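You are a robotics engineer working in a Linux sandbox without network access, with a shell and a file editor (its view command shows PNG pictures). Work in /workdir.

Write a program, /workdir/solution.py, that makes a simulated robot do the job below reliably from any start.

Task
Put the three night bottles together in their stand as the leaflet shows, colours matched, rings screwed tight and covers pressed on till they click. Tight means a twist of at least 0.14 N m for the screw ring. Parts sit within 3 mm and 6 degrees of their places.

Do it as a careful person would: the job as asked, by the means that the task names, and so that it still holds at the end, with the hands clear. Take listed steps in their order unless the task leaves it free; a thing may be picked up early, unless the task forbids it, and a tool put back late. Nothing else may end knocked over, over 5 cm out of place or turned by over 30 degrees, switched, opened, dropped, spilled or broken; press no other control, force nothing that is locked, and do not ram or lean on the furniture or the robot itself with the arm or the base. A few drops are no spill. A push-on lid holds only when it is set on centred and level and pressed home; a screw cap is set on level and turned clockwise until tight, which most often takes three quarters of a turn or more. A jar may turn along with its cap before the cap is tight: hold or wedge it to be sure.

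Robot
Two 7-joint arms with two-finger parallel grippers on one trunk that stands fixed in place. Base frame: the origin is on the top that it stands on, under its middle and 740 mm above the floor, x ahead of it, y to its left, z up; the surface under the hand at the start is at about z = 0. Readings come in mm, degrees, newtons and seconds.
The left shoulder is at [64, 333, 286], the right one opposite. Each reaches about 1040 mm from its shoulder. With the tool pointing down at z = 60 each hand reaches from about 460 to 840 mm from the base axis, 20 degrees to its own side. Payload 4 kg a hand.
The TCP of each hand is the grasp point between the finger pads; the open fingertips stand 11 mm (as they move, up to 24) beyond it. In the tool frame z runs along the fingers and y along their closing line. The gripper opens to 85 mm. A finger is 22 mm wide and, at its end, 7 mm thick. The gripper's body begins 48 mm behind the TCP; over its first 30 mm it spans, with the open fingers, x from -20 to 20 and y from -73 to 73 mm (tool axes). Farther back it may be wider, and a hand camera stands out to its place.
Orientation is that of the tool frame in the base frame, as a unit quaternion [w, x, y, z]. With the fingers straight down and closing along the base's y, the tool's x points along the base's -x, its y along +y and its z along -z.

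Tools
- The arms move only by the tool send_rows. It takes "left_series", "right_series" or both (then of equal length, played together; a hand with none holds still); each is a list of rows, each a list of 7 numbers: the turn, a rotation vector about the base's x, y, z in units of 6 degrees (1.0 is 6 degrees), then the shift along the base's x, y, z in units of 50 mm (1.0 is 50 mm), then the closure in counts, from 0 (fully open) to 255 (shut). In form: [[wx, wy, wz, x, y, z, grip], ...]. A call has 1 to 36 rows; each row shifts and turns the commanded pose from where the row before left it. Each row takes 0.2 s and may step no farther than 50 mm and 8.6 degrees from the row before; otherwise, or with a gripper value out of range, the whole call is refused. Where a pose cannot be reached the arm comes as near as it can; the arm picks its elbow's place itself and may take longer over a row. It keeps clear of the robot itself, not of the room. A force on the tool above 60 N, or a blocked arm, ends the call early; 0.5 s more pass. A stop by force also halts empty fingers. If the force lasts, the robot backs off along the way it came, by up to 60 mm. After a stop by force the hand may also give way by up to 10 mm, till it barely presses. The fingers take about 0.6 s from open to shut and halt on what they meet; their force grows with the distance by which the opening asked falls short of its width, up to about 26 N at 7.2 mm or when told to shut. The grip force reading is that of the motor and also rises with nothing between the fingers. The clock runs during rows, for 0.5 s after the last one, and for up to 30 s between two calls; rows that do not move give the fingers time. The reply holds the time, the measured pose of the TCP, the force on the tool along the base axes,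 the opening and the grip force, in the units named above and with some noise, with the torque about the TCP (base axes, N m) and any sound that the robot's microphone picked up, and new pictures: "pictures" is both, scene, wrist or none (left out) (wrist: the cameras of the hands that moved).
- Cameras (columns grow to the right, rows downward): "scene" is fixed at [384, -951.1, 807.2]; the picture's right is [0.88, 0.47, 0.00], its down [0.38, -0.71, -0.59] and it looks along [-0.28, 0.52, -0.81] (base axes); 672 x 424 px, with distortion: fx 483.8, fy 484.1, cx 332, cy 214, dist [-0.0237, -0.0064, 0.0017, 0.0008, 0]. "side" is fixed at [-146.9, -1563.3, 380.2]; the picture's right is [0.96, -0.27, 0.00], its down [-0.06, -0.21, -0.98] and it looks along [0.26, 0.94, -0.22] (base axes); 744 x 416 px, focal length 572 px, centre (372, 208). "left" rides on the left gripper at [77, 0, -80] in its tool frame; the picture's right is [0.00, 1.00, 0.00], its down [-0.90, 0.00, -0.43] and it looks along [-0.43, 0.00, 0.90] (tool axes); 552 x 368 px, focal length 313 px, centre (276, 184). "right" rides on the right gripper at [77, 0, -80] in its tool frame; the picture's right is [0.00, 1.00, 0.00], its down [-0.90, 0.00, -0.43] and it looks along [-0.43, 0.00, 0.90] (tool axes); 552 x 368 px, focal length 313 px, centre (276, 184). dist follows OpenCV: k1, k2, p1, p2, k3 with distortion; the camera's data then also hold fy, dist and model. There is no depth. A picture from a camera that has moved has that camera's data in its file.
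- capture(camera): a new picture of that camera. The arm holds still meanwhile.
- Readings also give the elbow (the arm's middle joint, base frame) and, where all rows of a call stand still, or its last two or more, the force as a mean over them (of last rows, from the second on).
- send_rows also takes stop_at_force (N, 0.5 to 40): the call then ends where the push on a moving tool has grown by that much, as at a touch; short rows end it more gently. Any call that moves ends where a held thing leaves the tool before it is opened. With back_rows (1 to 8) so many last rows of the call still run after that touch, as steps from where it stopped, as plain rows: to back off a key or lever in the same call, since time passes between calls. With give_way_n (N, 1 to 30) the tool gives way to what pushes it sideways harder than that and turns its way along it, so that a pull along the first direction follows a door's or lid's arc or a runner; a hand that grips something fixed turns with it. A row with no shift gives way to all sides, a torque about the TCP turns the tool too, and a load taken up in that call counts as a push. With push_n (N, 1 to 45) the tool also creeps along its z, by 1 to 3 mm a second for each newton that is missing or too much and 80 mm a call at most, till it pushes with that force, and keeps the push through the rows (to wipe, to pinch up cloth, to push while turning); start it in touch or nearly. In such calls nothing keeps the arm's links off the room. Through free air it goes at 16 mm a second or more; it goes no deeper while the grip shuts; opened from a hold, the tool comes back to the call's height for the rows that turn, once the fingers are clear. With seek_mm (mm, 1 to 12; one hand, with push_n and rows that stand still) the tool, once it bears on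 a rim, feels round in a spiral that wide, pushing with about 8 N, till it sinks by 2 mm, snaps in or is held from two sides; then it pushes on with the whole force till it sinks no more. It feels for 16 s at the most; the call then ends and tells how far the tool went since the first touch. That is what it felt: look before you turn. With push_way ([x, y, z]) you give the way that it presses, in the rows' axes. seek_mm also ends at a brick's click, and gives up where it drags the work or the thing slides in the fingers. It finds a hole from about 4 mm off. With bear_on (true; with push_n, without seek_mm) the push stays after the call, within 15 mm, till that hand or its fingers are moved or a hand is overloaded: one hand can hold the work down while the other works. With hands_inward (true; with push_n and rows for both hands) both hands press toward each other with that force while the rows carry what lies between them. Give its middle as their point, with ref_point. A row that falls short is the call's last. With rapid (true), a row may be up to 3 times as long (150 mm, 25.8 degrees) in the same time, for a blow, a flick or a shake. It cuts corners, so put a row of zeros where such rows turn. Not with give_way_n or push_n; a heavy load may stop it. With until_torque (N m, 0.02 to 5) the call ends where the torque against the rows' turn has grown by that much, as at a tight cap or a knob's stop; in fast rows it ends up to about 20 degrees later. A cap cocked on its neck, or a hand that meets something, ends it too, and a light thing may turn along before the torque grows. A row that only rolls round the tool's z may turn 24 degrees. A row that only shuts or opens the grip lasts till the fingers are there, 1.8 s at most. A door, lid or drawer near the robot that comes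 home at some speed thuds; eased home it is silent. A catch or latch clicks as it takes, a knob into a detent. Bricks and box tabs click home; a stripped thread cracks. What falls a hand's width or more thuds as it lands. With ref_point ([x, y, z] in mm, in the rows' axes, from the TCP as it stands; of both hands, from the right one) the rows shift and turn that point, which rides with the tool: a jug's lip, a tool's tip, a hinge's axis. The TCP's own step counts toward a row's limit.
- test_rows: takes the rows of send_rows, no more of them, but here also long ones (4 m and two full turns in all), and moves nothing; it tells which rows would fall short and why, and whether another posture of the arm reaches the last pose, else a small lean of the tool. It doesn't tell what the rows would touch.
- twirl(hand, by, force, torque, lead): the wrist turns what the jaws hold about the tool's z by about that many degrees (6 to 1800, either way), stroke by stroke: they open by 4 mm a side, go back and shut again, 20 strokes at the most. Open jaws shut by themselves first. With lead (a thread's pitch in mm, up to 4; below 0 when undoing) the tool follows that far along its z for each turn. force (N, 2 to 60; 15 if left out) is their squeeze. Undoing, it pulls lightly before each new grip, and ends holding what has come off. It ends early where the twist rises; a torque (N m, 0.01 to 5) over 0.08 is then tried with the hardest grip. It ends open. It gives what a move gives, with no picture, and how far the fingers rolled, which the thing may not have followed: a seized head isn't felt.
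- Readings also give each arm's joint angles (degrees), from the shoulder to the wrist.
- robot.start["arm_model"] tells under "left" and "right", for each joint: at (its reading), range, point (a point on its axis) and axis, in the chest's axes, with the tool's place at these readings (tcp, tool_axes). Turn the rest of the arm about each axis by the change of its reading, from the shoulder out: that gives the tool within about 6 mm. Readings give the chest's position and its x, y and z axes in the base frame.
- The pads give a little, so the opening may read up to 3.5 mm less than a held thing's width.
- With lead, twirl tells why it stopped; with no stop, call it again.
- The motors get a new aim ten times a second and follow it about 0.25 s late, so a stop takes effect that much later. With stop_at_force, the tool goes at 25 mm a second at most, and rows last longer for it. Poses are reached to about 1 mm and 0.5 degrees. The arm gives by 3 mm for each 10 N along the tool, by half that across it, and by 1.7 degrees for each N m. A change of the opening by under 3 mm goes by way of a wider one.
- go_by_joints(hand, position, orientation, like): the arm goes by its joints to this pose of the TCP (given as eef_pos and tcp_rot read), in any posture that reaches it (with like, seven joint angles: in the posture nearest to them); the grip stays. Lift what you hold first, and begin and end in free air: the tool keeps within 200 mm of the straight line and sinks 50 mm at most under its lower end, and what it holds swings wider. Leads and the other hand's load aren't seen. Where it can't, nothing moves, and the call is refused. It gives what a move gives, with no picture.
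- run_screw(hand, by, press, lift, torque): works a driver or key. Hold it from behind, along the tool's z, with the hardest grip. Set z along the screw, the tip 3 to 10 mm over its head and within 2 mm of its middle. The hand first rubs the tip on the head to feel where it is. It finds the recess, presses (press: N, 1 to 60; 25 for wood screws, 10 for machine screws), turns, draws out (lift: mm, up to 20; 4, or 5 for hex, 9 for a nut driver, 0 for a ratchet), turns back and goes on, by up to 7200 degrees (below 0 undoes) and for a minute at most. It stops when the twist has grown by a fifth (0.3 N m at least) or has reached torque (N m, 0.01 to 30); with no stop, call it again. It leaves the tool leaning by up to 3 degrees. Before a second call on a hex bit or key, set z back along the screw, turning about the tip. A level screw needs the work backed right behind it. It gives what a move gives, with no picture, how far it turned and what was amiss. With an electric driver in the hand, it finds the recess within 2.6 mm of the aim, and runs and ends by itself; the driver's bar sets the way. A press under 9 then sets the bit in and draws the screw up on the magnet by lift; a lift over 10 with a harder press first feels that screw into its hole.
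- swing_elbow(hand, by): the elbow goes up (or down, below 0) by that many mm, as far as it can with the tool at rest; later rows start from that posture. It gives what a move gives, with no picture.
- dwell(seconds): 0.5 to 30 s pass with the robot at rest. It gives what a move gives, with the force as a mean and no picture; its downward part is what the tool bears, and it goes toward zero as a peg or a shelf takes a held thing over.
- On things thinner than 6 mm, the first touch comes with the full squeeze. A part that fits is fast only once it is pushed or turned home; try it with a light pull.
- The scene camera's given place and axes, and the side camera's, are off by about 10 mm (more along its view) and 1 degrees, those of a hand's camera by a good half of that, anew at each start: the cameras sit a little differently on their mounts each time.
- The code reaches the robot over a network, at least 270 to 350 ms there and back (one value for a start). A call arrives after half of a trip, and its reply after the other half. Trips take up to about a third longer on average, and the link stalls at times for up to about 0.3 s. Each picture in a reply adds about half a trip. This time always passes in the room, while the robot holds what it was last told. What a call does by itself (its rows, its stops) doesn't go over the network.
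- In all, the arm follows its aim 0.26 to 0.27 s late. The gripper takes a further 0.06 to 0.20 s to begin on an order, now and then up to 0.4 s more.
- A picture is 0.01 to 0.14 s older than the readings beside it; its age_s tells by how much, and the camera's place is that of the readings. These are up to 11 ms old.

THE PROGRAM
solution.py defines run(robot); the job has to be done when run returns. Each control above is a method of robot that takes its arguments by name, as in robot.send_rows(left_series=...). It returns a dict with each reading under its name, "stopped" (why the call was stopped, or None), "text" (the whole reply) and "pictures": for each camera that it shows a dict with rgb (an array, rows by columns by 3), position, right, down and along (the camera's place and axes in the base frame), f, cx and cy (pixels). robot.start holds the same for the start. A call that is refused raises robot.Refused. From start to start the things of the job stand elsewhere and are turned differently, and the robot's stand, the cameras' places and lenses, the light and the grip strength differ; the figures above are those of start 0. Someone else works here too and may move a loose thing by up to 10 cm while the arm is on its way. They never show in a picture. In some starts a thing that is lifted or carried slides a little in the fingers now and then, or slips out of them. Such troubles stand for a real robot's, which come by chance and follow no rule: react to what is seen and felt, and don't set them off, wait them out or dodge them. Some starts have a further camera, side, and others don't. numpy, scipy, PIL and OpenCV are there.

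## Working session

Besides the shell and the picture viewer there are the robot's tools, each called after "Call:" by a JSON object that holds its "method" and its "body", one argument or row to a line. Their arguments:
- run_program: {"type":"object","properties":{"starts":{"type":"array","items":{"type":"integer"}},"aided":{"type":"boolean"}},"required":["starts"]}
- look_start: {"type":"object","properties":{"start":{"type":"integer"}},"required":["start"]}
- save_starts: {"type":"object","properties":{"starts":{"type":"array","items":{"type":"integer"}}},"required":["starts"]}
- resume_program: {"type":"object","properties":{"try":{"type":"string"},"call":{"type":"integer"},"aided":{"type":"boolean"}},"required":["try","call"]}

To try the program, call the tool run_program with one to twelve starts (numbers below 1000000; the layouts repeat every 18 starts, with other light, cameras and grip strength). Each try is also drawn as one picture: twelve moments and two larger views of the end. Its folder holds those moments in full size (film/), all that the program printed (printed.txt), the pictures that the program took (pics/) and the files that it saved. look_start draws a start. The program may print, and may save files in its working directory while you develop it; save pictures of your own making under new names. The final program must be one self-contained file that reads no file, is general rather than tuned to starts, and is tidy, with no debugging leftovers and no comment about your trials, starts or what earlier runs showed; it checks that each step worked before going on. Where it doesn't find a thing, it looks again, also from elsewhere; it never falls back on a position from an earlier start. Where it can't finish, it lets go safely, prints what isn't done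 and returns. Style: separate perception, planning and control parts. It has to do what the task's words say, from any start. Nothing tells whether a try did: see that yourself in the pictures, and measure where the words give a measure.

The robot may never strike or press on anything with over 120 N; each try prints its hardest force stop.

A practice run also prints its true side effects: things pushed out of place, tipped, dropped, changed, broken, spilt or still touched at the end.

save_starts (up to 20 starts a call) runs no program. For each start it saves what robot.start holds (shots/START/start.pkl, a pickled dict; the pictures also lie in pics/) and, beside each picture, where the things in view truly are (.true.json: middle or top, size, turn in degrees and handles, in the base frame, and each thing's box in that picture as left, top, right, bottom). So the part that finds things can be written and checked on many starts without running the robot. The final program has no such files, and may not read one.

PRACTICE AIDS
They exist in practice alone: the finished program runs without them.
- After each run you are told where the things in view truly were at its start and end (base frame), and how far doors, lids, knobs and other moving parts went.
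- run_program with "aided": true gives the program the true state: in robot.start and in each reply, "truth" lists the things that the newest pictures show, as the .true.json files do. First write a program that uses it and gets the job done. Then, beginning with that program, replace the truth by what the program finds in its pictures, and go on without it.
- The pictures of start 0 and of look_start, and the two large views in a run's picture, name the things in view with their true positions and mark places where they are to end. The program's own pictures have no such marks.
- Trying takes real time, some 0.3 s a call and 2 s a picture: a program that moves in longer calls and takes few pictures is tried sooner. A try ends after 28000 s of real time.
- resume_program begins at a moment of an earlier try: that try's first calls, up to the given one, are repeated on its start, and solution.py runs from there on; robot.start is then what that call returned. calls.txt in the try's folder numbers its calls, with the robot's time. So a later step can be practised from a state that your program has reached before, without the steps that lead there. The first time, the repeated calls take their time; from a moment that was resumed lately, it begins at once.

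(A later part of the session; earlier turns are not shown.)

```bash
cd /workdir && cat src/d_plan.py src/e_control.py
```

```text
# ======================================================================================
# Planning
# ======================================================================================

class Kinematics:
    """One arm, with its elbow kept in the upright plane through shoulder and wrist."""

    def __init__(self, start, side):
        model = start["arm_model"][side]
        chest = Pose(np.array(start["chest position"], float), np.array(start["chest axes"], float).T)
        points, axes = chest.to_base(model["point"]), np.array(model["axis"]) @ chest.R.T
        Q, t, straight = np.eye(3), np.zeros(3), []
        for point, axis, reading in zip(points, axes, model["at"]):
            point, axis = Q @ point + t, unit(Q @ axis)
            straight.append((point, axis))
            back = turn(-reading * axis)
            Q, t = back @ Q, back @ (t - point) + point
        heights = [point[2] for point, _ in straight]
        self.limits = np.array(model["range"], float)
        self.signs = np.array([np.sign(axis.sum()) for _, axis in straight])
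        self.shoulder = at_height(straight[0][0], heights[1])
        self.upper, self.fore = heights[3] - heights[1], heights[5] - heights[3]
        self.hand = (Q @ chest.to_base(model["tcp"]) + t)[2] - heights[5]
        self.rest = Q @ chest.R @ np.array(model["tool_axes"], float).T

    def joints(self, pose):
        """Joint angles for a pose of the TCP, and how far they are from their limits."""
        reach = pose.p - self.hand * pose.R[:, 2] - self.shoulder
        length = np.linalg.norm(reach)
        cosine = (length ** 2 - self.upper ** 2 - self.fore ** 2) / (2 * self.upper * self.fore)
        elbow = np.arccos(np.clip(cosine, -1.0, 1.0))
        shoulder = np.arccos(reach[2] / length) - np.arctan2(self.fore * np.sin(elbow),
                                                             self.upper + self.fore * np.cos(elbow))
        swing, shoulder, elbow = azimuth_of(reach), np.degrees(shoulder), np.degrees(elbow)
        W = (turn([0, 0, swing]) @ turn([0, shoulder + elbow, 0])).T @ pose.R @ self.rest.T
        roll, bend, spin = azimuth_of(W[:, 2]), angle_between(W[:, 2], UP), azimuth_of([-W[2, 0], W[2, 1]])
        if abs(roll) > 110:
            roll, bend, spin = wrap(roll + 180), -bend, wrap(spin + 180)
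        q = self.signs * [swing, shoulder, 0.0, elbow, roll, bend, spin]
        margin = np.minimum(q - self.limits[:, 0], self.limits[:, 1] - q)
        return q, float(min(margin.min(), elbow - 20, abs(bend) - 8))

    def skeleton(self, q):
        """Shoulder, elbow, wrist and the pose of the TCP at joint angles q."""
        a = self.signs * q
        Q = turn([0, 0, a[0]]) @ turn([0, a[1], 0])
        elbow = self.shoulder + self.upper * Q[:, 2]
        Q = Q @ turn([0, 0, a[2]]) @ turn([0, a[3], 0])
        wrist = elbow + self.fore * Q[:, 2]
        Q = Q @ turn([0, 0, a[4]]) @ turn([0, a[5], 0]) @ turn([0, 0, a[6]])
        return self.shoulder, elbow, wrist, Pose(wrist + self.hand * Q[:, 2], Q @ self.rest)

    def outward(self, point):
        return azimuth_of(np.asarray(point)[:2] - self.shoulder[:2])


def finger_reach(width):
    """How far the fingertips stand beyond the TCP at an opening."""
    return float(np.interp(width, [0, 18, 35, 52, 68, 85], [24, 23.5, 22, 19.3, 15.4, 11]))


def hand_spheres(width):
    """The hand as spheres (x, y, z, radius) in the tool frame."""
    tip, half = finger_reach(width), width / 2
    finger = [(x, half + 3.5, tip - back, 4.5) for x in (-7, 7) for back in (4, 13, 22, 32)]
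    finger += [(0, half + 9, tip - 28, 9), (0, half + 13, tip - 43, 15),
               (0, 0.55 * half + 33, tip - 60, 16), (0, 46 + half / 4, -68, 17),
               (0, 22, -72, 28), (55, 24, -147, 25)]
    middle = [(0, 0, -108, 43), (0, 0, -150, 48), (0, 0, -200, 48), (0, 0, -250, 48), (0, 0, -305, 52),
              (81, 0, -93, 19), (56, 0, -100, 15), (-45, 0, -92, 20), (-45, 0, -108, 20)]
    return np.array(finger + [(x, -y, z, r) for x, y, z, r in finger] + middle, float)


def arm_spheres(kinematics, q, width):
    """The moving part of an arm, from above its shoulder to its fingers, as spheres."""
    shoulder, elbow, wrist, pose = kinematics.skeleton(q)
    hand = hand_spheres(width)
    hand[:, :3] = pose.to_base(hand[:, :3])
    links = np.vstack([np.linspace(elbow, wrist, 7), np.linspace(0.6 * shoulder + 0.4 * elbow, elbow, 6)])
    return np.vstack([hand, np.column_stack([links, np.full(len(links), 54.0)])])


class Obstacles:
    """Cylinders, boxes and spheres that the arm has to keep away from."""

    def __init__(self, spheres):
        self.cylinders, self.boxes, self.spheres = np.zeros((0, 8)), [], spheres

    def add_cylinder(self, foot, axis, radius, length):
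        self.cylinders = np.vstack([self.cylinders, [*foot, *axis, radius, length]])

    def add_part(self, part):
        for (r, z), (dr, dz) in zip(part.shape.section, part.shape.sides):
            if dz > 0.5:
                self.add_cylinder(part.pose.p + z * part.axis, part.axis, max(r, r + dr), dz)

    def add_box(self, middle, axes, size):
        self.boxes.append((Pose(np.asarray(middle, float), axes), np.array(size) / 2))

    def distances(self, points):
        """How far each point is from the nearest obstacle; below zero inside one."""
        offsets = points[:, None] - self.cylinders[:, :3]
        along = np.sum(offsets * self.cylinders[:, 3:6], axis=2)
        side = np.sqrt(np.maximum(np.sum(offsets ** 2, axis=2) - along ** 2, 0)) - self.cylinders[:, 6]
        outsides = [np.stack([side, np.maximum(-along, along - self.cylinders[:, 7])], axis=2),
                    np.stack([np.abs(pose.to_local(points)) - half for pose, half in self.boxes], axis=1)]
        found = [np.linalg.norm(np.maximum(d, 0), axis=2) + np.minimum(d.max(axis=2), 0) for d in outsides]
        found.append(np.linalg.norm(points[:, None] - self.spheres[:, :3], axis=2) - self.spheres[:, 3])
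        return np.hstack(found).min(axis=1)


@dataclass
class Seat:
    """A band of a part that the pads can hold: it begins `low` from the end that points away from the hand.
    That end is the foot, or with `reverse` the top."""
    low: float
    width: float
    reverse: bool = False

    @property
    def opening(self):
        return self.width + 12

    def centre(self, shape):
        """The height on the part at which the pads bear."""
        return shape.height - self.low - 6 if self.reverse else self.low + 6


SEATS = {BOTTLE: (Seat(84.5, 37.5), Seat(70, 52, True)),
         VENT: (Seat(77.8, 20), Seat(38, 7.5, True)),
         TEAT: (Seat(3.2, 28.8), Seat(28, 36.5, True)),
         RING: (Seat(1.5, 48.8), Seat(3, 48.8, True)),
         COVER: (Seat(9, 48.5), Seat(22, 48.5, True))}
SCREWING_SEAT = Seat(12.5, 42.8)
SLANT = 25.0  # at this lean the hand's camera sees both what is held and where it goes
TIPS_BACK = {BOTTLE: 10, VENT: -1, TEAT: 32, RING: 45, COVER: 22}  # a part let go within this tilt ends upright
LYING_TILT = {BOTTLE: 90, VENT: 79, TEAT: 110, RING: 90, COVER: 93}
AMPLE, TIGHT = 12.0, 1.5  # clearances


def grip_on(part, seat, slant, roll):
    """The TCP's pose for a seat, with the tool at `slant` to the part's axis and its camera toward `roll`."""
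    R, side = tool_axes(roll, slant), np.copysign(1.0, slant)
    inset = side * np.interp(abs(slant), [0, 25, 45, 90], [11, 2, 0, -6])
    p = seat.low * UP + inset * heading(roll) - R @ [11 * side, 0, finger_reach(seat.width)]
    frame = standing(2 * part.middle - part.pose.p, -part.axis) if seat.reverse else standing(part.pose.p, part.axis)
    return Pose(frame.to_base(p), frame.R @ R)


def carried_to(tool, part, foot):
    """The TCP's pose that brings a held part upright onto `foot` with the least turn."""
    pose = tool.turned(part.tilt * unit(np.cross(part.axis, UP)), part.pose.p)
    return Pose(pose.p + foot - part.pose.p, pose.R)


@dataclass
class Grasp:
    """A way to take a part; `direct` tells whether it can go to its place without being set down."""
    seat: Seat
    pose: Pose
    retreat: np.ndarray
    direct: bool

    def back(self, distance):
        return Pose(self.pose.p + distance * self.retreat, self.pose.R)


class Planner:
    """Finds poses and ways for one arm among obstacles."""

    def __init__(self, kinematics, obstacles):
        self.kinematics, self.obstacles = kinematics, obstacles

    def room(self, pose, width, floor=0.0, load=None):
        """The clearance of the arm and of its load (points in the tool frame); far below zero if it can't be there."""
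        q, margin = self.kinematics.joints(pose)
        tips = pose.to_base([(x, y * (width / 2 + 7), finger_reach(width)) for x in (-11, 11) for y in (-1, 1)])
        if margin < 2 or tips[:, 2].min() < floor:
            return -99.0
        spheres = arm_spheres(self.kinematics, q, width)
        if load is not None:
            spheres = np.vstack([spheres, np.column_stack([pose.to_base(load), np.zeros(len(load))])])
        bulky = spheres[spheres[:, 3] > 10]
        return float(min((self.obstacles.distances(spheres[:, :3]) - spheres[:, 3]).min(),
                         (bulky[:, 2] - bulky[:, 3]).min() - 8))

    def merit(self, poses, width, floor=0.0):
        """The clearance along some poses, up to what is ample, less a little for facing sideways."""
        room = AMPLE
        for pose in poses:
            room = min(room, self.room(pose, width, floor))
            if room < TIGHT:
                return -np.inf
        return room - 0.025 * abs(wrap(poses[0].azimuth - self.kinematics.outward(poses[0].p)))

    def placing(self, tool, part, foot, width):
        """The best pose for putting a held part upright on `foot`, and its merit."""
        poses = [carried_to(tool, part, foot).turned([0, 0, spin], foot) for spin in range(0, 360, 6)]
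        return max(((pose, self.merit([pose, pose.raised(115)], width)) for pose in poses), key=lambda pair: pair[1])

    def grasp(self, part, foot):
        """The best way to take a part that is to go on `foot`, or None."""
        options = []
        for seat, slant in product(SEATS[part.shape], (25, 15, 35, 45, 55, 66, 78, 90)):
            for signed in (slant, -slant):
                if not seat.reverse and (15 <= signed <= 35 or (slant <= 66 and part.shape in (BOTTLE, VENT))):
                    options.append((0.08 * abs(slant - SLANT) + 2 * (signed < 0), True, seat, signed))
                options.append((5 + 0.05 * (180 - slant if seat.reverse else slant), False, seat, signed))
        floor = min(part.skin[:, 2].min(), TRAY_LEVEL) + 0.5
        best, most = None, -np.inf
        for cost, direct, seat, slant in sorted(options, key=lambda option: option[0]):
            if most >= AMPLE - cost:
                break
            if direct and self.placing(grip_on(part, seat, slant, 0), part, foot, seat.opening)[1] < 0:
                continue
            for roll in range(0, 360, 6):
                pose = grip_on(part, seat, slant, roll)
                lean = angle_between(-pose.R[:, 2], UP)
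                if lean < 56 and abs(pose.R[2, 1]) < 0.45:
                    grasp = Grasp(seat, pose, UP if part.tilt < 3 else -pose.R[:, 2], direct)
                    way = [pose, grasp.back(25), grasp.back(55), pose.raised(45), grasp.back(55).raised(90)]
                    merit = self.merit(way, seat.opening, floor) - cost - 0.04 * max(lean - SLANT, 0) - 5 * abs(pose.R[2, 1])
                    if merit > most:
                        best, most = grasp, merit
        return best

    def resting(self, held, width, spots):
        """The best pose for setting a part (given in the tool frame) down on one of the spots, or None:
        so that it stands if that can be done, else so that it lies."""
        options = []
        for lean in range(-62, 52, 4):
            tilt = angle_between(tool_axes(0, lean) @ held.axis, UP)
            stands = tilt < TIPS_BACK[held.shape]
            options.append((0.15 * tilt if stands else 12 + 0.3 * abs(tilt - LYING_TILT[held.shape]), lean))
        best, most = None, -np.inf
        for cost, lean in sorted(options):
            if most >= AMPLE - cost:
                break
            for spot, azimuth in product(spots, range(0, 360, 30)):
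                R = tool_axes(azimuth, lean)
                pose = Pose(at_height(spot - R @ held.middle, spot[2] - (held.skin @ R[2]).min()), R)
                merit = self.merit([pose, pose.raised(130)], width, spot[2] - 1) - cost
                if merit > most:
                    best, most = pose, merit
        return best

    def stroke(self, ring):
        """The widest run of azimuths, clockwise, through which the hand can turn a ring."""
        middle, runs = self.kinematics.outward(ring.pose.p), [[]]
        for azimuth in middle + np.arange(54, -55, -4):
            if self.room(grip_on(ring, SCREWING_SEAT, SLANT, azimuth), SCREWING_SEAT.opening) > 4:
                runs[-1].append(azimuth)
            else:
                runs.append([])
        return max(runs, key=len)

    def viewpoints(self, point, distance, count):
        """Poses from which the camera sees a point from directions that lie far apart."""
        options = []
        for offset, lean in product((0, 30, -30, 60, -60, 90, -90), (22, 10, -8)):
            R = tool_axes(self.kinematics.outward(point) + offset, lean)
            sight = R @ unit([-0.32, 0, 0.95])
            pose = Pose(point - distance * sight - R @ [77, 0, -80], R)
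            if self.room(pose, 85, floor=120) > 20:
                options.append((sight, pose))
        chosen = options[:1]
        while len(chosen) < min(count, len(options)):
            chosen.append(max(options, key=lambda option: min(angle_between(option[0], sight) for sight, _ in chosen)))
        return sorted((pose for _, pose in chosen), key=lambda pose: self.kinematics.joints(pose)[0][6])

    def route(self, start, goal, width, step, load=None):
        """Poses that lead up from `start`, across by even turns of the joints, and down to `goal`; or None."""
        best, most = None, 0.0
        for z in range(150, 400, 20):
            a, b = (pose.lifted_to(max(z, pose.p[2])) for pose in (start, goal))
            ends = [self.kinematics.joints(pose)[0] for pose in (a, b)]
            fine = [self.kinematics.skeleton(q)[3] for q in np.linspace(*ends, 9)]
            rows = max(max(np.linalg.norm(p.p - q.p) / step, np.linalg.norm(turn_between(p.R, q.R)) / 7.5)
                       for p, q in zip(fine, fine[1:]))
            way = [self.kinematics.skeleton((1 - t) * ends[0] + t * ends[1])[3].lifted_to((1 - t) * a.p[2] + t * b.p[2])
                   for t in np.linspace(0, 1, int(8 * rows) + 2)]
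            lowest = min(pose.to_base(load if load is not None else [[0, 0, 30]])[:, 2].min() for pose in way)
            room = min(min(self.room(pose, width, load=load) for pose in way), lowest - 105)
            if room > most + 1:
                best, most = [a, *way[1:-1], b, goal], room
            if most > 15:
                break
        return best


def surroundings(bench, arms, idle_q, but=()):
    """What the first of two arms has to keep away from, leaving out some parts."""
    obstacles = Obstacles(arm_spheres(arms[1], idle_q, 85))
    for arm in arms:
        obstacles.add_cylinder(at_height(arm.shoulder, 0), UP, 52, 345)
    obstacles.add_cylinder((25, 0, 0), UP, 50, 85)
    obstacles.add_cylinder((-80, 0, 0), UP, 35, 1000)
    obstacles.add_box((-20, 0, 52), np.eye(3), (180, 60, 105))
    obstacles.add_box((Bench.FAR_WALL + 500, 0, 0), np.eye(3), (1000, 5000, 5000))
    if bench is None:
        return obstacles
    obstacles.add_box(at_height(bench.stand.middle, STAND_SIZE[2] / 2), bench.stand.pose.R, STAND_SIZE)
    if bench.rack is not None:
        obstacles.add_box(*bench.rack)
    if bench.leaflet is not None:
        a, b = bench.leaflet
        axes = turn([0, 0, azimuth_of(b - a)]) @ turn([28, 0, 0])
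        obstacles.add_box((a + b) / 2 + axes @ [0, -45, 110], axes, (gap(a, b) + 30, 100, 290))
    for part in bench.placed + bench.loose:
        if part not in but:
            obstacles.add_part(part)
    return obstacles


# ======================================================================================
# Control
# ======================================================================================

OPEN, SHUT = 85.3, 0.0
GIVE = 0.33  # mm that the arm yields for each N
DOWN = [0.0, 0.0, -1.0]


class Arm:
    """Moves one arm, and keeps its latest readings and the pose that it aims at."""

    def __init__(self, robot, side):
        self.robot, self.side = robot, side
        self.kinematics = Kinematics(robot.start, side)
        self.read(robot.start)
        self.opening, self.aim, self.eye = OPEN, self.pose, None

    def read(self, reply):
        w, x, y, z = reply[self.side + "_tcp_rot"]
        self.pose = Pose(np.array(reply[self.side + "_eef_pos"], float), Rotation.from_quat([x, y, z, w]).as_matrix())
        self.q = np.array(reply[self.side + "_joint angles"], float)
        self.force = np.array(reply[self.side + "_wrist_force"], float)
        self.width, self.stopped = reply[self.side + "_width"], reply["stopped"]
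        self.heard = "".join(line for line in reply["text"].splitlines() if line.startswith("heard"))

    def call(self, control, **arguments):
        try:
            self.read(getattr(self.robot, control)(**arguments))
        except self.robot.Refused as refusal:
            self.aim = self.pose
            raise Trouble(f"the robot refused a move ({refusal})") from None
        if self.stopped:
            self.aim = self.pose

    def move(self, *way, step=30.0, turn_step=8.0, **options):
        """Go in straight lines through poses, where a number sets the opening.

        Tells whether a stop that the options ask for came; any other stop is trouble.
        """
        rows = []
        for item in way:
            pose, self.opening = (item, self.opening) if isinstance(item, Pose) else (self.aim, item)
            closure = 255.0 if self.opening == SHUT else float(np.clip((OPEN - self.opening) / OPEN * 253, 0, 255))
            spin, shift = turn_between(self.aim.R, pose.R), pose.p - self.aim.p
            n = int(max(1, np.ceil(np.linalg.norm(shift) / step), np.ceil(np.linalg.norm(spin) / turn_step)))
            rows += [[float(v) for v in (*(spin / n / 6), *(shift / n / 50), closure)]] * n
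            self.aim = pose
        for first in range(0, len(rows), 36):
            self.call("send_rows", **{self.side + "_series": rows[first:first + 36]}, **options)
            if self.stopped and "asked" not in self.stopped:
                raise Trouble(self.stopped.split(";")[0])
            if self.stopped:
                return True
        if "push_n" in options:
            self.aim = self.aim.lifted_to(self.pose.p[2] - GIVE * self.force[2])
        return False

    def reach(self, *way, **options):
        """Move through free air, and take out what the aim has drifted."""
        self.move(*way, **options)
        goal = self.aim
        if np.linalg.norm(goal.p - self.pose.p) > 1.5 or np.linalg.norm(turn_between(self.pose.R, goal.R)) > 0.9:
            self.aim = self.pose
            self.move(goal)

    def touch(self, *way, force=4.0):
        """Move gently till something is met; tells if it was."""
        return self.move(*way, step=4.0, stop_at_force=force)

    def press(self, force, seconds):
        self.move(*[self.aim] * round(seconds / 0.2), push_n=force, push_way=DOWN)

    def let_go(self, opening, *way):
        """Ease off any push, open the fingers and move on."""
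        self.reach(self.aim.lifted_to(max(self.aim.p[2], self.pose.p[2])), opening, *way, step=20.0)

    def swing(self, pose):
        """Go through free air by the joints, into the posture that the plans assume."""
        x, y, z, w = Rotation.from_matrix(pose.R).as_quat()
        self.call("go_by_joints", hand=self.side, position=[float(v) for v in pose.p],
                  orientation=[float(v) for v in (w, x, y, z)], like=[float(v) for v in self.kinematics.joints(pose)[0]])
        if self.stopped:
            raise Trouble(self.stopped.split(";")[0])
        self.aim = pose

    def look(self):
        picture = self.robot.capture(camera=self.side)["pictures"][self.side]
        if self.eye is None:
            self.eye = Eye(picture, self.pose)
        return View(picture, self.eye, self.width)
```

```bash
cd /workdir && cat src/f_job.py; cat devtail.py build.py
```

```text
# ======================================================================================
# The job
# ======================================================================================

SURVEY_X, SURVEY_Z = 300.0, 330.0
CLOSE_HOVER = {BOTTLE: 38.0, VENT: 88.0, TEAT: 24.0, RING: 24.0, COVER: 26.0}  # height of the last look
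GUIDE = {VENT: BOTTLE, TEAT: VENT, RING: BOTTLE, COVER: RING}  # the part that shows where each one goes
SCREW_TORQUE = 0.35  # N m; 0.14 is the least that counts as tight
ATTEMPTS = 7


def survey_pose(y, lean=8.0, azimuth=0.0, x=SURVEY_X):
    return Pose(np.array([x, y, SURVEY_Z]), tool_axes(azimuth, lean))


class Job:
    def __init__(self, robot):
        self.arms = [Arm(robot, side) for side in ("left", "right")]  # the one that works comes first
        self.bench = None
        self.held = None  # the part in the fingers, in the tool frame
        self.undone = {}

    @property
    def arm(self):
        return self.arms[0]

    def planner(self, but=()):
        kinematics = [arm.kinematics for arm in self.arms]
        return Planner(kinematics[0], surroundings(self.bench, kinematics, self.arms[1].q, but))

    def run(self):
        try:
            self.set_up()
            for shape, colour in product(STEPS, self.bench.stand.colours):
                if colour not in self.undone:
                    self.add(shape, colour)
            self.inspect()
        except Trouble as trouble:
            print(f"Not done: {trouble}.")
        self.withdraw()
        for colour, reason in self.undone.items():
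            print(f"Not done: the {colour} bottle, as {reason}.")

    # ---- getting about ----

    def travel(self, goal, *first):
        """Go up, over everything and down to a pose."""
        arm, loaded = self.arm, self.held is not None
        step = 22.0 if loaded else 40.0
        way = self.planner().route(arm.aim, goal, arm.width, step, self.held.skin if loaded else None)
        if way is None:
            raise Trouble("there is no free way for the arm")
        arm.reach(*way, *first, step=step + 4)
        if not loaded and np.abs(arm.q - arm.kinematics.joints(goal)[0]).max() > 25 and goal.p[2] > 200:
            arm.swing(goal)

    def look_from(self, poses):
        """Views from those of the poses that are free."""
        views = []
        for pose in poses:
            if self.planner().room(pose, self.arm.width) > 10:
                self.travel(pose)
                views.append(self.arm.look())
        return views

    def withdraw(self):
        """Put down what is held and take the hand up, clear of everything."""
        for step in (self.empty_hand, lambda: self.travel(survey_pose(self.arm.kinematics.shoulder[1]))):
            try:
                step()
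            except Trouble as trouble:
                print(f"While withdrawing: {trouble}.")

    # ---- finding things ----

    def set_up(self):
        for arm in self.arms:
            x, y, z = arm.pose.p
            arm.move(Pose(np.array([min(x, SURVEY_X + 30), y, max(z, SURVEY_Z - 20)]), arm.pose.R), OPEN)
        for arm in self.arms:
            arm.swing(survey_pose(arm.kinematics.shoulder[1]))
        middle = self.spot_stand().middle
        self.arms.sort(key=lambda arm: gap(arm.kinematics.shoulder, middle))
        aside = 1.7 * self.arms[1].kinematics.shoulder[1]
        self.arms[1].swing(survey_pose(aside, azimuth=self.arms[1].kinematics.outward([SURVEY_X, aside])))
        for distance in (270, 230, 310):
            views = self.look_from([survey_pose(middle[1])])
            stand = find_stand(views)
            if stand is not None:
                views += self.look_from(self.planner().viewpoints(stand.middle, distance, 3))
                if len(views) > 2 and calibrate(stand, views):
                    self.bench = Bench(stand)
                    return self.survey(disturbed=False)
        raise Trouble("the stand can't be seen well enough to work by")

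    def spot_stand(self):
        """Where the stand is, roughly, by the camera of either hand."""
        for offset, lean in ((0, 8), (-180, 8), (180, 8), (0, -12)):
            for _ in self.arms:
                self.arms.reverse()
                y = self.arm.kinematics.shoulder[1]
                stand = find_stand(self.look_from([survey_pose(y + np.sign(y) * offset, lean)]))
                if stand is not None:
                    return stand
        raise Trouble("the stand is nowhere to be seen")

    def survey(self, disturbed=True):
        """Look over the whole work place and find every part that isn't in its place yet."""
        bench, y = self.bench, self.bench.stand.middle[1]
        plan = [(-300, -12), (-300, 8), (0, 8), (0, -12), (300, -12), (300, 8)]
        if self.arm.pose.p[1] > y:
            plan.reverse()
        views = self.look_from([survey_pose(y + offset, lean) for offset, lean in plan])
        if disturbed:
            bench.find_stand(views)
        else:
            bench.leaflet = leaflet_edge(views, bench.stand.middle[0] + 60)
        bench.take_stock(views, disturbed)
        self.hunt(views)
        if self.missing():
            more = self.look_from([survey_pose(y + offset, lean, azimuth, x) for offset, lean, azimuth, x in (
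                (-420, 15, -80, 130), (-450, 8, -40, 260), (-150, 20, -45, 260), (-150, -25, 0, 330),
                (150, -25, 0, 330), (150, 20, 45, 260), (450, 8, 40, 260), (380, 15, 70, 180))])
            bench.take_stock(views + more, disturbed)
            self.hunt(views + more)

    def missing(self):
        """The parts that are not accounted for and are still needed."""
        return [(shape, colour) for shape, colour in self.bench.unaccounted()
                if colour not in self.undone and (colour in COLOURS or all(part.shape is not shape for part in self.bench.loose)
                                                  or len(self.undone) == 0)]

    def hunt(self, views):
        """Find parts that are not upright: roughly in these views, then from close by."""
        bench = self.bench
        for shape, colour in self.missing():
            tried = []
            for guess in fallen_parts(shape, colour, views, bench.known(), bench.within_reach):
                if len(tried) == 3 or any(gap(guess.middle, place) < 50 for place in tried):
                    continue
                tried.append(guess.middle)
                close = self.look_from(self.planner().viewpoints(guess.middle, 260, 3))
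                guesses_close = fallen_parts(shape, colour, close, bench.known(),
                                             lambda points: np.linalg.norm(points - guess.middle, axis=1) < 110)
                sure, part = pin_down(guesses_close[:6], close, bench.known())
                if sure > 0.5:
                    bench.loose.append(part)
                    break

    def examine(self, part, views):
        """Measure a loose part afresh in views from above it; tells if it is still about where it was."""
        bench, heights = self.bench, self.bench.heights(part)
        if part.tilt < 3:
            loose, tight = Freedom((9, 9, 0), heights=heights), Freedom((2, 2, 1.5), heights=heights)
        else:
            loose, tight = (Freedom((k, k, k), (k, k, 0), part.pose.R, heights) for k in (5, 2))
        found = part.at(track(part, views[-1:], loose)[0])
        seen = [view for view in views if support(found, [view], heights) > 0.25]
        if views[-1] not in seen:
            return False
        refine([found], seen, [tight])
        sure = credit(found, seen, bench.known(but=part), heights)
        if heights == ALL_HEIGHTS:
            other_sure, other = pin_down([found], seen, bench.known(but=part))
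            if other_sure > sure + 0.06:
                sure, found = other_sure, other
        if sure > 0.45:
            part.pose = found.pose
        return sure > 0.45

    def measure_held(self):
        """Look at how the held part sits in the fingers now; gives the view and the part in the base frame."""
        view = self.arm.look()
        part = self.held.at(view.tool.outer(self.held.pose))
        heights = (PLACED_LEVEL[VENT] + VENT_DISC, np.inf) if part.shape is VENT and self.bench.on_stand(part.middle) \
            else ALL_HEIGHTS
        part.pose, sure = follow(part, [view], Freedom((1, 1.5, 1), (0.5, 1, 0.5), view.tool.R, heights),
                                 Freedom((9, 1.5, 9), (1, 14, 1), view.tool.R, heights))
        if sure < 0.3:
            raise Trouble(f"the {part} doesn't show in the fingers as it should")
        self.held, view.held = part.at(view.tool.inner(part.pose)), part
        return view, part

    def measure_goal(self, view, shape, colour):
        """Where the foot of a part is to go, by this view; None if the view doesn't confirm the place."""
        bench = self.bench
        if shape is BOTTLE:
            pose, sure = track(bench.stand, [view], Freedom((4, 4, 0), (0, 0, 1.5)))
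            if sure < 0.35:
                return None
            bench.move_stand(pose)
            return bench.foot_for(shape, colour)
        guide = bench.stacks[colour][STEPS.index(GUIDE[shape])]
        pose, sure = track(guide, [view], Freedom((4, 4, 0), heights=bench.heights(guide)))
        if sure < 0.3:
            return None
        for part in bench.stacks[colour]:
            part.pose = standing(at_height(pose.p, part.pose.p[2]))
        return bench.foot_for(shape, colour)

    # ---- handling parts ----

    def add(self, shape, colour):
        """Put the next part on one bottle, starting over after any trouble."""
        name, reason = f"the {shape.name} for the {colour} well", ""
        for _ in range(ATTEMPTS):
            try:
                if self.held is not None or reason:
                    self.empty_hand()
                    self.survey()
                part, grasp = self.choose(shape, colour)
                grasp = self.pick(part, grasp, self.bench.foot_for(shape, colour))
                if grasp.direct:
                    self.place(colour, grasp.seat)
                    return self.fasten(colour)
                reason = "it had to be set down again"
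            except Trouble as trouble:
                reason = str(trouble)
                print(f"Trouble with {name}: {reason}.")
        self.undone[colour] = f"its {shape.name} could not be fitted: {reason}"
        self.withdraw()

    def choose(self, shape, colour):
        """The loose part to take next and the way to take it; one that is out of order comes first."""
        parts = [part for part in self.bench.loose if (part.shape, part.colour) == (shape, OWN_COLOUR.get(shape, colour))]
        parts.sort(key=lambda part: (part.tilt < 3 and not self.bench.on_stand(part.middle),
                                     gap(part.middle, self.arm.kinematics.shoulder)))
        for part in parts:
            grasp = self.plan_grasp(part, self.bench.foot_for(shape, colour))
            if grasp is not None:
                return part, grasp
        raise Trouble("the fingers can't get at it" if parts else "it is nowhere to be seen")

    def near(self, point):
        """The parts in their places that stand under a point."""
        return [part for part in self.bench.placed if gap(part.middle, point) < 15 and part.shape is not BOTTLE]

    def plan_grasp(self, part, foot):
        return self.planner([part, *self.near(part.middle), *self.near(foot)]).grasp(part, foot)

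    def pick(self, part, grasp, foot):
        """Look at a part from close by, grip it and lift it; gives the grasp that was used."""
        arm = self.arm
        for _ in range(3):
            planned = part.pose
            self.travel(grasp.back(55).raised(90), grasp.seat.opening)
            views = [arm.look()]
            arm.touch(grasp.back(55)) if part.tilt > 3 else arm.move(grasp.back(55))
            views.append(arm.look())
            if not self.examine(part, views):
                raise Trouble("it is no longer where it was")
            if np.linalg.norm(part.pose.p - planned.p) < 5 and angle_between(part.axis, planned.R[:, 2]) < 8:
                break
            grasp = self.plan_grasp(part, foot)
            if grasp is None:
                raise Trouble("the fingers can't get at it")
        moved = Pose(planned.p, planned.R).inner(grasp.pose)
        frame = planned.turned(angle_between(planned.R[:, 2], part.axis) * unit(np.cross(planned.R[:, 2], part.axis)), planned.p)
        grasp.pose = Pose(part.pose.p, frame.R).outer(moved)
        arm.touch(grasp.back(45), grasp.pose, force=5.0)
        if np.linalg.norm(arm.pose.p - grasp.pose.p) > 3:
            arm.move(grasp.back(55))
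            raise Trouble("the fingers met something on the way down")
        held = part.at(arm.pose.inner(part.pose))
        arm.move(SHUT)
        if abs(arm.width - grasp.seat.width) > 4:
            arm.let_go(grasp.seat.opening, grasp.back(55))
            raise Trouble(f"the fingers closed to {arm.width:.0f} mm")
        held.pose.p[1] -= held.pose.to_base([0, 0, grasp.seat.centre(part.shape)])[1]
        self.held = held
        self.bench.loose.remove(part)
        arm.move(arm.aim.raised(15), step=8.0)
        return grasp

    def empty_hand(self):
        """Set what is in the fingers down on a bare spot, upright if that can be done."""
        arm = self.arm
        if self.held is not None and arm.width > 4:
            spots = sorted(self.bench.bare_spots, key=lambda spot: gap(spot, arm.pose.p)
                           - 3 * min(self.planner().obstacles.distances(at_height(spot, 30)[None])[0], 130))
            spots = [spots[i] for i in peaks(-np.arange(len(spots), dtype=float) + 1000, np.array(spots), 70, 0, 5)]
            pose = self.planner().resting(self.held, arm.width + 12, spots)
            if pose is None:
                raise Trouble(f"there is no room to set the {self.held} down")
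            self.travel(pose.raised(30))
            arm.touch(pose.raised(-6), force=3.0)
            self.held = None
            arm.let_go(min(arm.width + 25, OPEN), Pose(arm.pose.p - 30 * pose.R[:, 2] + 30 * UP, pose.R))
        self.held = None
        arm.move(max(arm.width, 40.0))

    def place(self, colour, seat):
        """Put the held part in its place, let go, and see that it sits there."""
        arm, bench, shape = self.arm, self.bench, self.held.shape
        for _ in range(4):
            foot = self.hover(shape, colour, seat)
            if foot is not None and self.lower(foot):
                break
        else:
            raise Trouble("it doesn't go down into its place")
        if shape is RING:
            arm.press(8.0, 0.8)
        self.clicked = shape is COVER and ("snap" in arm.heard or self.press_home(14.0))
        part, self.held = self.held.at(standing(foot)), None
        arm.let_go(seat.opening, arm.aim.lifted_to(arm.pose.p[2] + 55))
        self.confirm(part)
        bench.stacks[colour].append(part)

    def hover(self, shape, colour, seat):
        """Bring the held part close over its place, correcting by sight; gives that place, or None if it has moved."""
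        arm, bench = self.arm, self.bench
        foot, part = bench.foot_for(shape, colour), self.held.at(arm.aim.outer(self.held.pose))
        pose, merit = self.planner(self.near(foot)).placing(arm.aim, part, foot, seat.opening)
        if merit == -np.inf:
            raise Trouble("there is no room for the hand at its place")
        clear = max([foot[2] + shape.height] + [other.skin[:, 2].max() for other in bench.placed]) + 6 - foot[2]
        self.travel(pose.raised(clear))
        for height in (clear, CLOSE_HOVER[shape], CLOSE_HOVER[shape]):
            view, part = self.measure_held()
            foot = self.measure_goal(view, shape, colour)
            if foot is None:
                self.find_stand_again()
                return None
            self.seated = carried_to(view.tool, part, foot)
            if height < clear and gap(part.pose.p, foot) < 3 and part.tilt < 3:
                break
            if arm.touch(self.seated.raised(height), self.seated.raised(CLOSE_HOVER[shape])):
                return None
        return foot

    def find_stand_again(self):
        y = self.bench.stand.middle[1]
        if not self.bench.find_stand(self.look_from([survey_pose(y + offset) for offset in (-150, 150)])):
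            raise Trouble("the stand doesn't show where it was")

    def lower(self, foot):
        """Lower the held part till it touches; tells if it has come all the way down."""
        arm, shape = self.arm, self.held.shape
        arm.touch(self.seated.raised(CLOSE_HOVER[shape] - 4), self.seated.raised(-2.5))
        allowed = {RING: 4.5, COVER: 4.0}.get(shape, 2.2)
        if arm.pose.p[2] - self.seated.p[2] < allowed:
            return True
        if self.measure_held()[1].pose.p[2] - foot[2] < allowed:
            return True
        arm.move(arm.aim.raised(CLOSE_HOVER[shape]), step=10.0)
        return False

    def confirm(self, part):
        """Raise trouble unless a part that has been let go sits level and centred at its height."""
        heights, views = self.bench.heights(part), [self.arm.look()]
        pose, sure = follow(part, views, Freedom((2, 2, 0.5), heights=heights), Freedom((7, 7, 7), (12, 12, 0), heights=heights))
        found = part.at(pose)
        if sure < 0.3:
            raise Trouble("it doesn't show in its place")
        if gap(pose.p, part.pose.p) > 3 or abs(pose.p[2] - part.pose.p[2]) > 4 or found.tilt > 5:
            raise Trouble("it doesn't sit right in its place")
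        part.pose = standing(at_height(pose.p, part.pose.p[2]))

    # ---- fastening ----

    def fasten(self, colour):
        part = self.bench.stacks[colour][-1]
        try:
            if part.shape is RING:
                self.screw(part)
            if part.shape is COVER and not self.clicked:
                self.click(part)
        except Trouble as trouble:
            self.undone[colour] = f"its {part.shape.name} is not fast: {trouble}"
            self.arm.let_go(60.0, self.arm.pose.raised(55))

    def screw(self, ring):
        """Turn a ring stroke by stroke till it is tight. The push wedges the bottle in its well."""
        arm, seat, turned = self.arm, SCREWING_SEAT, 0.0
        run = self.planner([ring, *self.near(ring.middle)]).stroke(ring)
        if len(run) < 6:
            raise Trouble("there is no room to turn it")
        azimuths = np.linspace(run[0], run[-1], int((run[0] - run[-1]) / 7.5) + 2)
        self.travel(grip_on(ring, seat, SLANT, run[0]).raised(55), seat.opening)
        while turned < 900:
            way = [grip_on(ring, seat, SLANT, azimuth) for azimuth in azimuths]
            arm.reach(way[0], step=12.0)
            arm.move(SHUT)
            if abs(arm.width - seat.width) > 8:
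                raise Trouble(f"the fingers closed to {arm.width:.0f} mm on it")
            tight = arm.move(*way[1:], push_n=30.0, push_way=DOWN, until_torque=SCREW_TORQUE)
            turned += max(wrap(run[0] - arm.pose.azimuth), 15.0)
            level = max(PLACED_LEVEL[RING] - THREAD_PITCH * turned / 360, TIGHT_RING_LEVEL)
            ring.pose = standing(at_height(ring.pose.p, level))
            back = [grip_on(ring, seat, SLANT, azimuth).raised(2) for azimuth in azimuths[::-1]
                    if wrap(azimuth - arm.pose.azimuth) > -2]
            if tight:
                arm.let_go(seat.opening, back[0].raised(55))
                if self.sunk_to(ring, TIGHT_RING_LEVEL):
                    return
                arm.move(*[pose.raised(55) for pose in back])
            else:
                arm.let_go(seat.opening, *back)
        raise Trouble("it doesn't come tight")

    def sunk_to(self, part, level):
        """Tells if a part in its place is seen to have come down to this level."""
        pose, sure = track(part, [self.arm.look()], Freedom((2, 2, 3)))
        if sure > 0.3:
            part.pose = standing(at_height(pose.p, part.pose.p[2]))
        return sure > 0.3 and pose.p[2] < level + 1.6

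    def press_home(self, force):
        """Press down on a cover; tells if it clicked."""
        for newtons in (force, force + 8):
            self.arm.press(newtons, 1.2)
            if "snap" in self.arm.heard:
                return True
        return False

    def click(self, cover):
        """Press on the middle of a cover's top with the shut fingers till it clicks."""
        arm, azimuth = self.arm, self.arm.aim.azimuth
        pose = grip_on(cover, Seat(COVER.height, 0.0), 12.0, azimuth)
        pose = Pose(pose.p - 6 * heading(azimuth), pose.R)
        arm.move(pose.raised(30), SHUT)
        arm.touch(pose.raised(-4))
        clicked = "snap" in arm.heard or self.press_home(22.0)
        arm.let_go(60.0, grip_on(cover, SEATS[COVER][0], SLANT, azimuth).raised(60))
        if not clicked and not self.sunk_to(cover, PLACED_LEVEL[COVER] - 0.5):
            raise Trouble("it doesn't click")

    def inspect(self):
        """A last look at every finished bottle."""
        bench = self.bench
        views = self.look_from(self.planner().viewpoints(at_height(bench.stand.middle, 110), 280, 2))
        for colour, stack in bench.stacks.items():
            if colour not in self.undone and track(stack[-1], views, Freedom((3, 3, 2)))[1] < 0.3:
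                self.undone[colour] = "its cover doesn't show in its place at the end"


def run(robot):
    Job(robot).run()
import sys,time,traceback
sys.path.insert(0,'/workdir')
from devrobot import Logged
np.set_printoptions(precision=1,suppress=True,linewidth=170)
_R=[None]
def _truth(part):
    names={'bottle':'night bottle','vent':'vent tube','teat':'silicone teat','ring':'screw ring','cover':'teat cover'}
    T=[t for t in _R[0].last.get('truth',[]) if t['name']==names[part.shape.name]]
    if not T:return ''
    t=min(T,key=lambda t:np.linalg.norm(part.middle-t['centre']));return f"err={part.middle-t['centre']} tilt={part.tilt:.1f}/{t['tilt']}"
def _wrap(cls,name,after=None):
    f=getattr(cls,name)
    def g(self,*a,**k):
        rb=_R[0];old=rb.tag
        if cls is Job:rb.tag=name
        if name=='add':rb.note('=====',a[0].name,a[1])
        try:r=f(self,*a,**k)
        except Trouble as e:
            if not getattr(e,'seen',0):rb.note('TROUBLE',name,e);e.seen=1
            raise
        finally:rb.tag=old
        if after:rb.note(name,after(self,r,*a))
        return r
    setattr(cls,name,g)
for _n in('set_up','add','pick','place','hover','screw','click','inspect','empty_hand','find_stand_again','withdraw'):_wrap(Job,_n)
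_wrap(Job,'survey',lambda j,r,*a:f"missing {[(s.name,c) for s,c in j.missing()]} leaflet {j.bench.leaflet} spots {len(j.bench.bare_spots)} shift {j.arm.eye.shift}")
_wrap(Job,'hunt',lambda j,r,*a:[f"{p} {p.middle} {p.tilt:.0f}" for p in j.bench.loose if p.tilt>3])
_wrap(Job,'examine',lambda j,r,p,v:f"{r} {p} {_truth(p)}")
_wrap(Job,'measure_held',lambda j,r:f"{j.held.middle} {_truth(r[1])}")
_wrap(Job,'measure_goal',lambda j,r,*a:r)
_wrap(Job,'lower',lambda j,r,f:f"{r} dz={j.arm.pose.p[2]-j.seated.p[2]:.1f}")
_wrap(Job,'confirm',lambda j,r,p:_truth(p))
_wrap(Job,'sunk_to',lambda j,r,p,l:f"{r} {_truth(p)}")
_wrap(Job,'plan_grasp',lambda j,r,p,f:r and f"direct={r.direct} low={r.seat.low} az={r.pose.azimuth:.0f} lean={angle_between(-r.pose.R[:,2],UP):.0f} slant={angle_between(-r.pose.R[:,2],p.axis):.0f}")
def _fn(name,show):
    f=globals()[name]
    def g(*a,**k):
        r=f(*a,**k);_R[0].note(name,show(r,*a));return r
    globals()[name]=g
_fn('follow',lambda r,t,*a:f"sup={r[1]:.2f} d={r[0].p-t.pose.p} turn={angle_between(r[0].R[:,2],t.axis):.1f}")
_fn('pin_down',lambda r,*a:f"{r[0]:.2f} {r[1] and (r[1].middle,round(r[1].tilt))}")
_ff=Job.run
def run(robot):
    rb=_R[0]=robot if hasattr(robot,'tag') else Logged(robot)
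    try:
        j=Job(rb);_R.append(j);j.run()
    finally:
        rb.save();print('sim',round(rb.last['time']),'calls',len(rb.log),'real',round(time.time()-rb.t0))
"""build.py [dev] : concatenates src into solution.py; dev appends the logging tail."""
import glob,sys
s=''.join(open(f).read() for f in sorted(glob.glob('/workdir/src/*.py')))
if 'dev' in sys.argv: s+="\n\nexec(open('/workdir/devtail.py').read())\n"+''.join(f"{a}\n" for a in sys.argv[2:])
open('/workdir/solution.py','w').write(s);compile(s,'solution.py','exec');print(len(s.splitlines()),'lines')
```

```bash
cd /workdir && cat devrobot.py dl.py dv.py mont.py; ls runs | tail -30; ls
```

```text
"""Development wrapper: logs every call with its readings and truth."""
import cv2,pickle,time,numpy as np
class Logged:
    def __init__(s,robot):
        s._r=robot;s.start=robot.start;s.Refused=robot.Refused;s.log=[];s.tag='start';s.t0=time.time();s.last=robot.start
        s._keep('start',{},robot.start);s.f=open('trace.txt','w')
    def _keep(s,name,kw,r):
        d={k:v for k,v in r.items() if k!='pictures'}
        d['cams']={k:{a:(b if a!='rgb' else cv2.imencode('.png',np.asarray(b))[1]) for a,b in v.items()} for k,v in r.get('pictures',{}).items()}
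        s.log.append(dict(n=len(s.log),name=name,kw=kw,reply=d,tag=s.tag,real=time.time()-s.t0));s.last=r
    def note(s,*a):
        print('   #',*a,file=s.f,flush=True)
    def __getattr__(s,name):
        def call(**kw):
            try:r=getattr(s._r,name)(**kw)
            except s.Refused as e:
                s.note('REFUSED',name,e);raise
            if name=='capture':r={**{k:v for k,v in s.last.items() if k not in('text','stopped')},**r}
            s._keep(name,kw,r)
            if name=='capture':
                print(f"{len(s.log)-1} pic {s.tag}",file=s.f,flush=True);return r
            side=kw.get('hand') or kw.get('camera') or ('left' if 'left_series' in kw else 'right')
            if side not in('left','right'):side='right'
            opt={k:v for k,v in kw.items() if not k.endswith('series') and k not in('hand','position','orientation','like','camera','push_way')}
            ex=[l for l in r['text'].split('\n') if l and not l.startswith(('left_','right_','time:','chest','pictures','stopped in')) and 'joints allow' not in l]
            print(f"{len(s.log)-1} [{r['time']:.0f}s/{time.time()-s.t0:.0f}] {s.tag} {name[:4]} {opt or ''} p={r[side+'_eef_pos']} F={r[side+'_wrist_force']} w={r[side+'_width']} q3={r[side+'_joint angles'][2]} {(r['stopped'] or '')[:75]} {' | '.join(ex)[:300]}",file=s.f,flush=True)
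            return r
        return call
    def save(s):
        pickle.dump(s.log,open('log.pkl','wb'))
import pickle,cv2,numpy as np,functools
@functools.lru_cache(40)
def log(run): return pickle.load(open(f'/workdir/runs/{run}/log.pkl','rb'))
def pic(e,cam=None):
    cams=e['reply']['cams'];c=dict(cams[cam] if cam else next(iter(cams.values())));c['rgb']=cv2.imdecode(c['rgb'],1);return c
def bgr(e,cam=None): return pic(e,cam)['rgb'][...,::-1].copy()
def sheet(items,cols=4,scale=.8,out='view/a.png'):
    from mont import mont
    ims=[bgr(log(r)[n]) for r,n in items];cv2.imwrite(out,mont(ims,cols,scale,[f"{r[-7:]} {n} {log(r)[n]['tag']}" for r,n in items]))
def find(run,tag): return [(run,e['n']) for e in log(run) if e['tag']==tag and e['name']=='capture']
"""Development helpers for perception on logged runs."""
import glob,os,time
from dl import *
from mont import mont
exec(compile(''.join(open(f).read() for f in sorted(glob.glob('/workdir/src/[a-d]*.py'))),'core','exec'))
np.set_printoptions(precision=2,suppress=True,linewidth=190,sign=' ')
FULL=['017_start%d'%s for s in(2,6,7,8,9,10,11,13,14,15,17)]+['015_start0'];SHORT=['016_start%d'%s for s in(1,3,4,5)]
SH={'night bottle':BOTTLE,'vent tube':VENT,'silicone teat':TEAT,'screw ring':RING,'teat cover':COVER}
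qm=lambda q:Rotation.from_quat([*q[1:],q[0]]).as_matrix()
def side_of(run): return 'left' if int(run.split('start')[1])%18==7 else 'right'
def new_eye(run):
    e=log(run)[0];s=side_of(run);r=e['reply'];E=Eye(pic(e,s),Pose(np.array(r[s+'_eef_pos']),qm(r[s+'_tcp_rot'])));return E
def view_of(run,n,eye):
    e=log(run)[n];v=View(pic(e),eye,e['reply'][side_of(run)+'_width']);v.e=e;return v
def colour_at(part,v):
    if part.shape is VENT:return 'teal'
    if part.shape is TEAT:return 'white'
    best=[]
    for c in COLOURS:
        P=part.pose.to_base([[r*np.cos(a),r*np.sin(a),z] for a in np.arange(0,6.28,.3) for r,z in {'bottle':[(26,62)],'ring':[(19,20),(23,6)],'cover':[(15,40),(20,25)],'well':[(33,0),(30,0),(36,0)]}[part.shape.name]])
        u=np.clip(v.project(P).astype(int),0,v.size-1);best.append(v.mask(c)[u[:,1],u[:,0]].sum())
    return COLOURS[int(np.argmax(best))]
def truth_parts(v,name=None):
    out=[]
    for t in v.e['reply']['truth']:
        if t['name'] in SH and (name is None or name in SH[t['name']].name):
            sh=SH[t['name']];c=np.array(t['centre']);z=(c[2]-sh.height/2+(t['foot_top_z'][0]+t['foot_top_z'][1]-sh.height)/2)/2 if t['tilt']==0 else c[2]-sh.height/2
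            if abs(z-4)<.9:z=4.
            p=Part(sh,'',standing([c[0],c[1],z]));p.colour=colour_at(p,v);p.t=t;out.append(p)
    return out
def truth_stand(v):
    t=[t for t in v.e['reply']['truth'] if 'stand' in t['name']]
    return Stand(COLOURS,Pose(np.array([*t[0]['centre'][:2],32.]),turn([0,0,t[0]['yaw']]))) if t else None
def overlay(v,things,crop=None,scale=3,floor=ALL_HEIGHTS,text=''):
    im=bgr(v.e);im=np.clip((im/255.)**.75*270,0,255).astype(np.uint8);im=cv2.resize(im,None,fx=scale,fy=scale,interpolation=cv2.INTER_CUBIC);allp=[]
    for t in things:
        c=contour_of(t,v,floor);allp.append(c.pixels)
        for p,s in zip(c.pixels,c.signs):cv2.circle(im,tuple(np.rint(((p+.5)*scale-.5)*16).astype(int)),14,(0,255,0) if s else (0,0,255),-1,cv2.LINE_AA,4)
    if crop:
        P=np.vstack(allp);m=(P.min(0)+P.max(0))/2 if len(P) else v.size/2;m=np.clip(m,crop/2,v.size-crop/2);x,y=((m-crop/2)*scale).astype(int);im=im[y:y+int(crop*scale),x:x+int(crop*scale)].copy()
    cv2.putText(im,text,(3,14),0,.5,(0,255,255),1,cv2.LINE_AA)
    return im
def cal(run,verbose=False):
    f=f'/workdir/view/cal_{run}.pkl'
    if not os.path.exists(f) or verbose:
        E=new_eye(run);ns=[n for _,n in find(run,'survey')+find(run,'calib')]
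        E.balance(pic(log(run)[ns[2]]));V=[view_of(run,n,E) for n in ns];S0=truth_stand(V[-1]);t0=time.time()
        S=find_stand(V[:3]);t1=time.time();p0=S.pose.p;ok=calibrate(S,V[2:])
        if verbose:print(run,ok,S.colours,'rough',p0-S0.pose.p,'err',S.pose.p-S0.pose.p,'shift',E.shift,round(t1-t0,1),round(E.white_warmth,3))
        pickle.dump((E.shift,E.twist,E.green,E.white_warmth,E.white_brightness,S.colours,S.pose.p,S.pose.R),open(f,'wb'))
    E=new_eye(run);E.shift,E.twist,E.green,E.white_warmth,E.white_brightness,cs,p,R=pickle.load(open(f,'rb'));return E,Stand(cs,Pose(p,R))
def nearest_part(v,name):
    P=truth_parts(v,name);return min(P,key=lambda p:gap(p.pose.p,v.tool.p)) if P else None
import sys,cv2,numpy as np
def mont(ims,cols,scale=1.0,labels=None):
    ims=[cv2.resize(i,None,fx=scale,fy=scale,interpolation=cv2.INTER_CUBIC if scale>1 else cv2.INTER_AREA) for i in ims]
    h=max(i.shape[0] for i in ims);w=max(i.shape[1] for i in ims)
    rows=(len(ims)+cols-1)//cols
    o=np.zeros((rows*h,cols*w,3),np.uint8)
    for k,i in enumerate(ims):
        r,c=divmod(k,cols);o[r*h:r*h+i.shape[0],c*w:c*w+i.shape[1]]=i
        if labels: cv2.putText(o,str(labels[k]),(c*w+4,r*h+16),0,0.5,(0,255,0),1,cv2.LINE_AA)
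    return o
if __name__=='__main__':
    out,cols,scale=sys.argv[1],int(sys.argv[2]),float(sys.argv[3])
    cv2.imwrite(out,mont([cv2.imread(f) for f in sys.argv[4:]],cols,scale,[f[-28:] for f in sys.argv[4:]]))
004_start0
005_start0
006_start0
007_start0
008_start0
009_start0
010_start0
011_start0
012_start0
013_start7
014_start0
015_start0
016_start1
016_start2
016_start3
016_start4
016_start5
016_start7
017_start10
017_start11
017_start12
017_start13
017_start14
017_start15
017_start17
017_start2
017_start6
017_start7
017_start8
017_start9
__pycache__
build.py
devlib.py
devrobot.py
devtail.py
dl.py
dv.py
geo.py
kin.py
mont.py
pics
runs
shots
solution.py
src
start0
t_acc.py
t_cal.py
t_cal2.py
t_cmd.py
t_col.py
t_fall.py
t_find.py
t_fs.py
t_hand.py
t_kin.py
t_mask.py
t_ov.py
t_screw.py
t_tune.py
t_tune2.py
t_w.py
view
```

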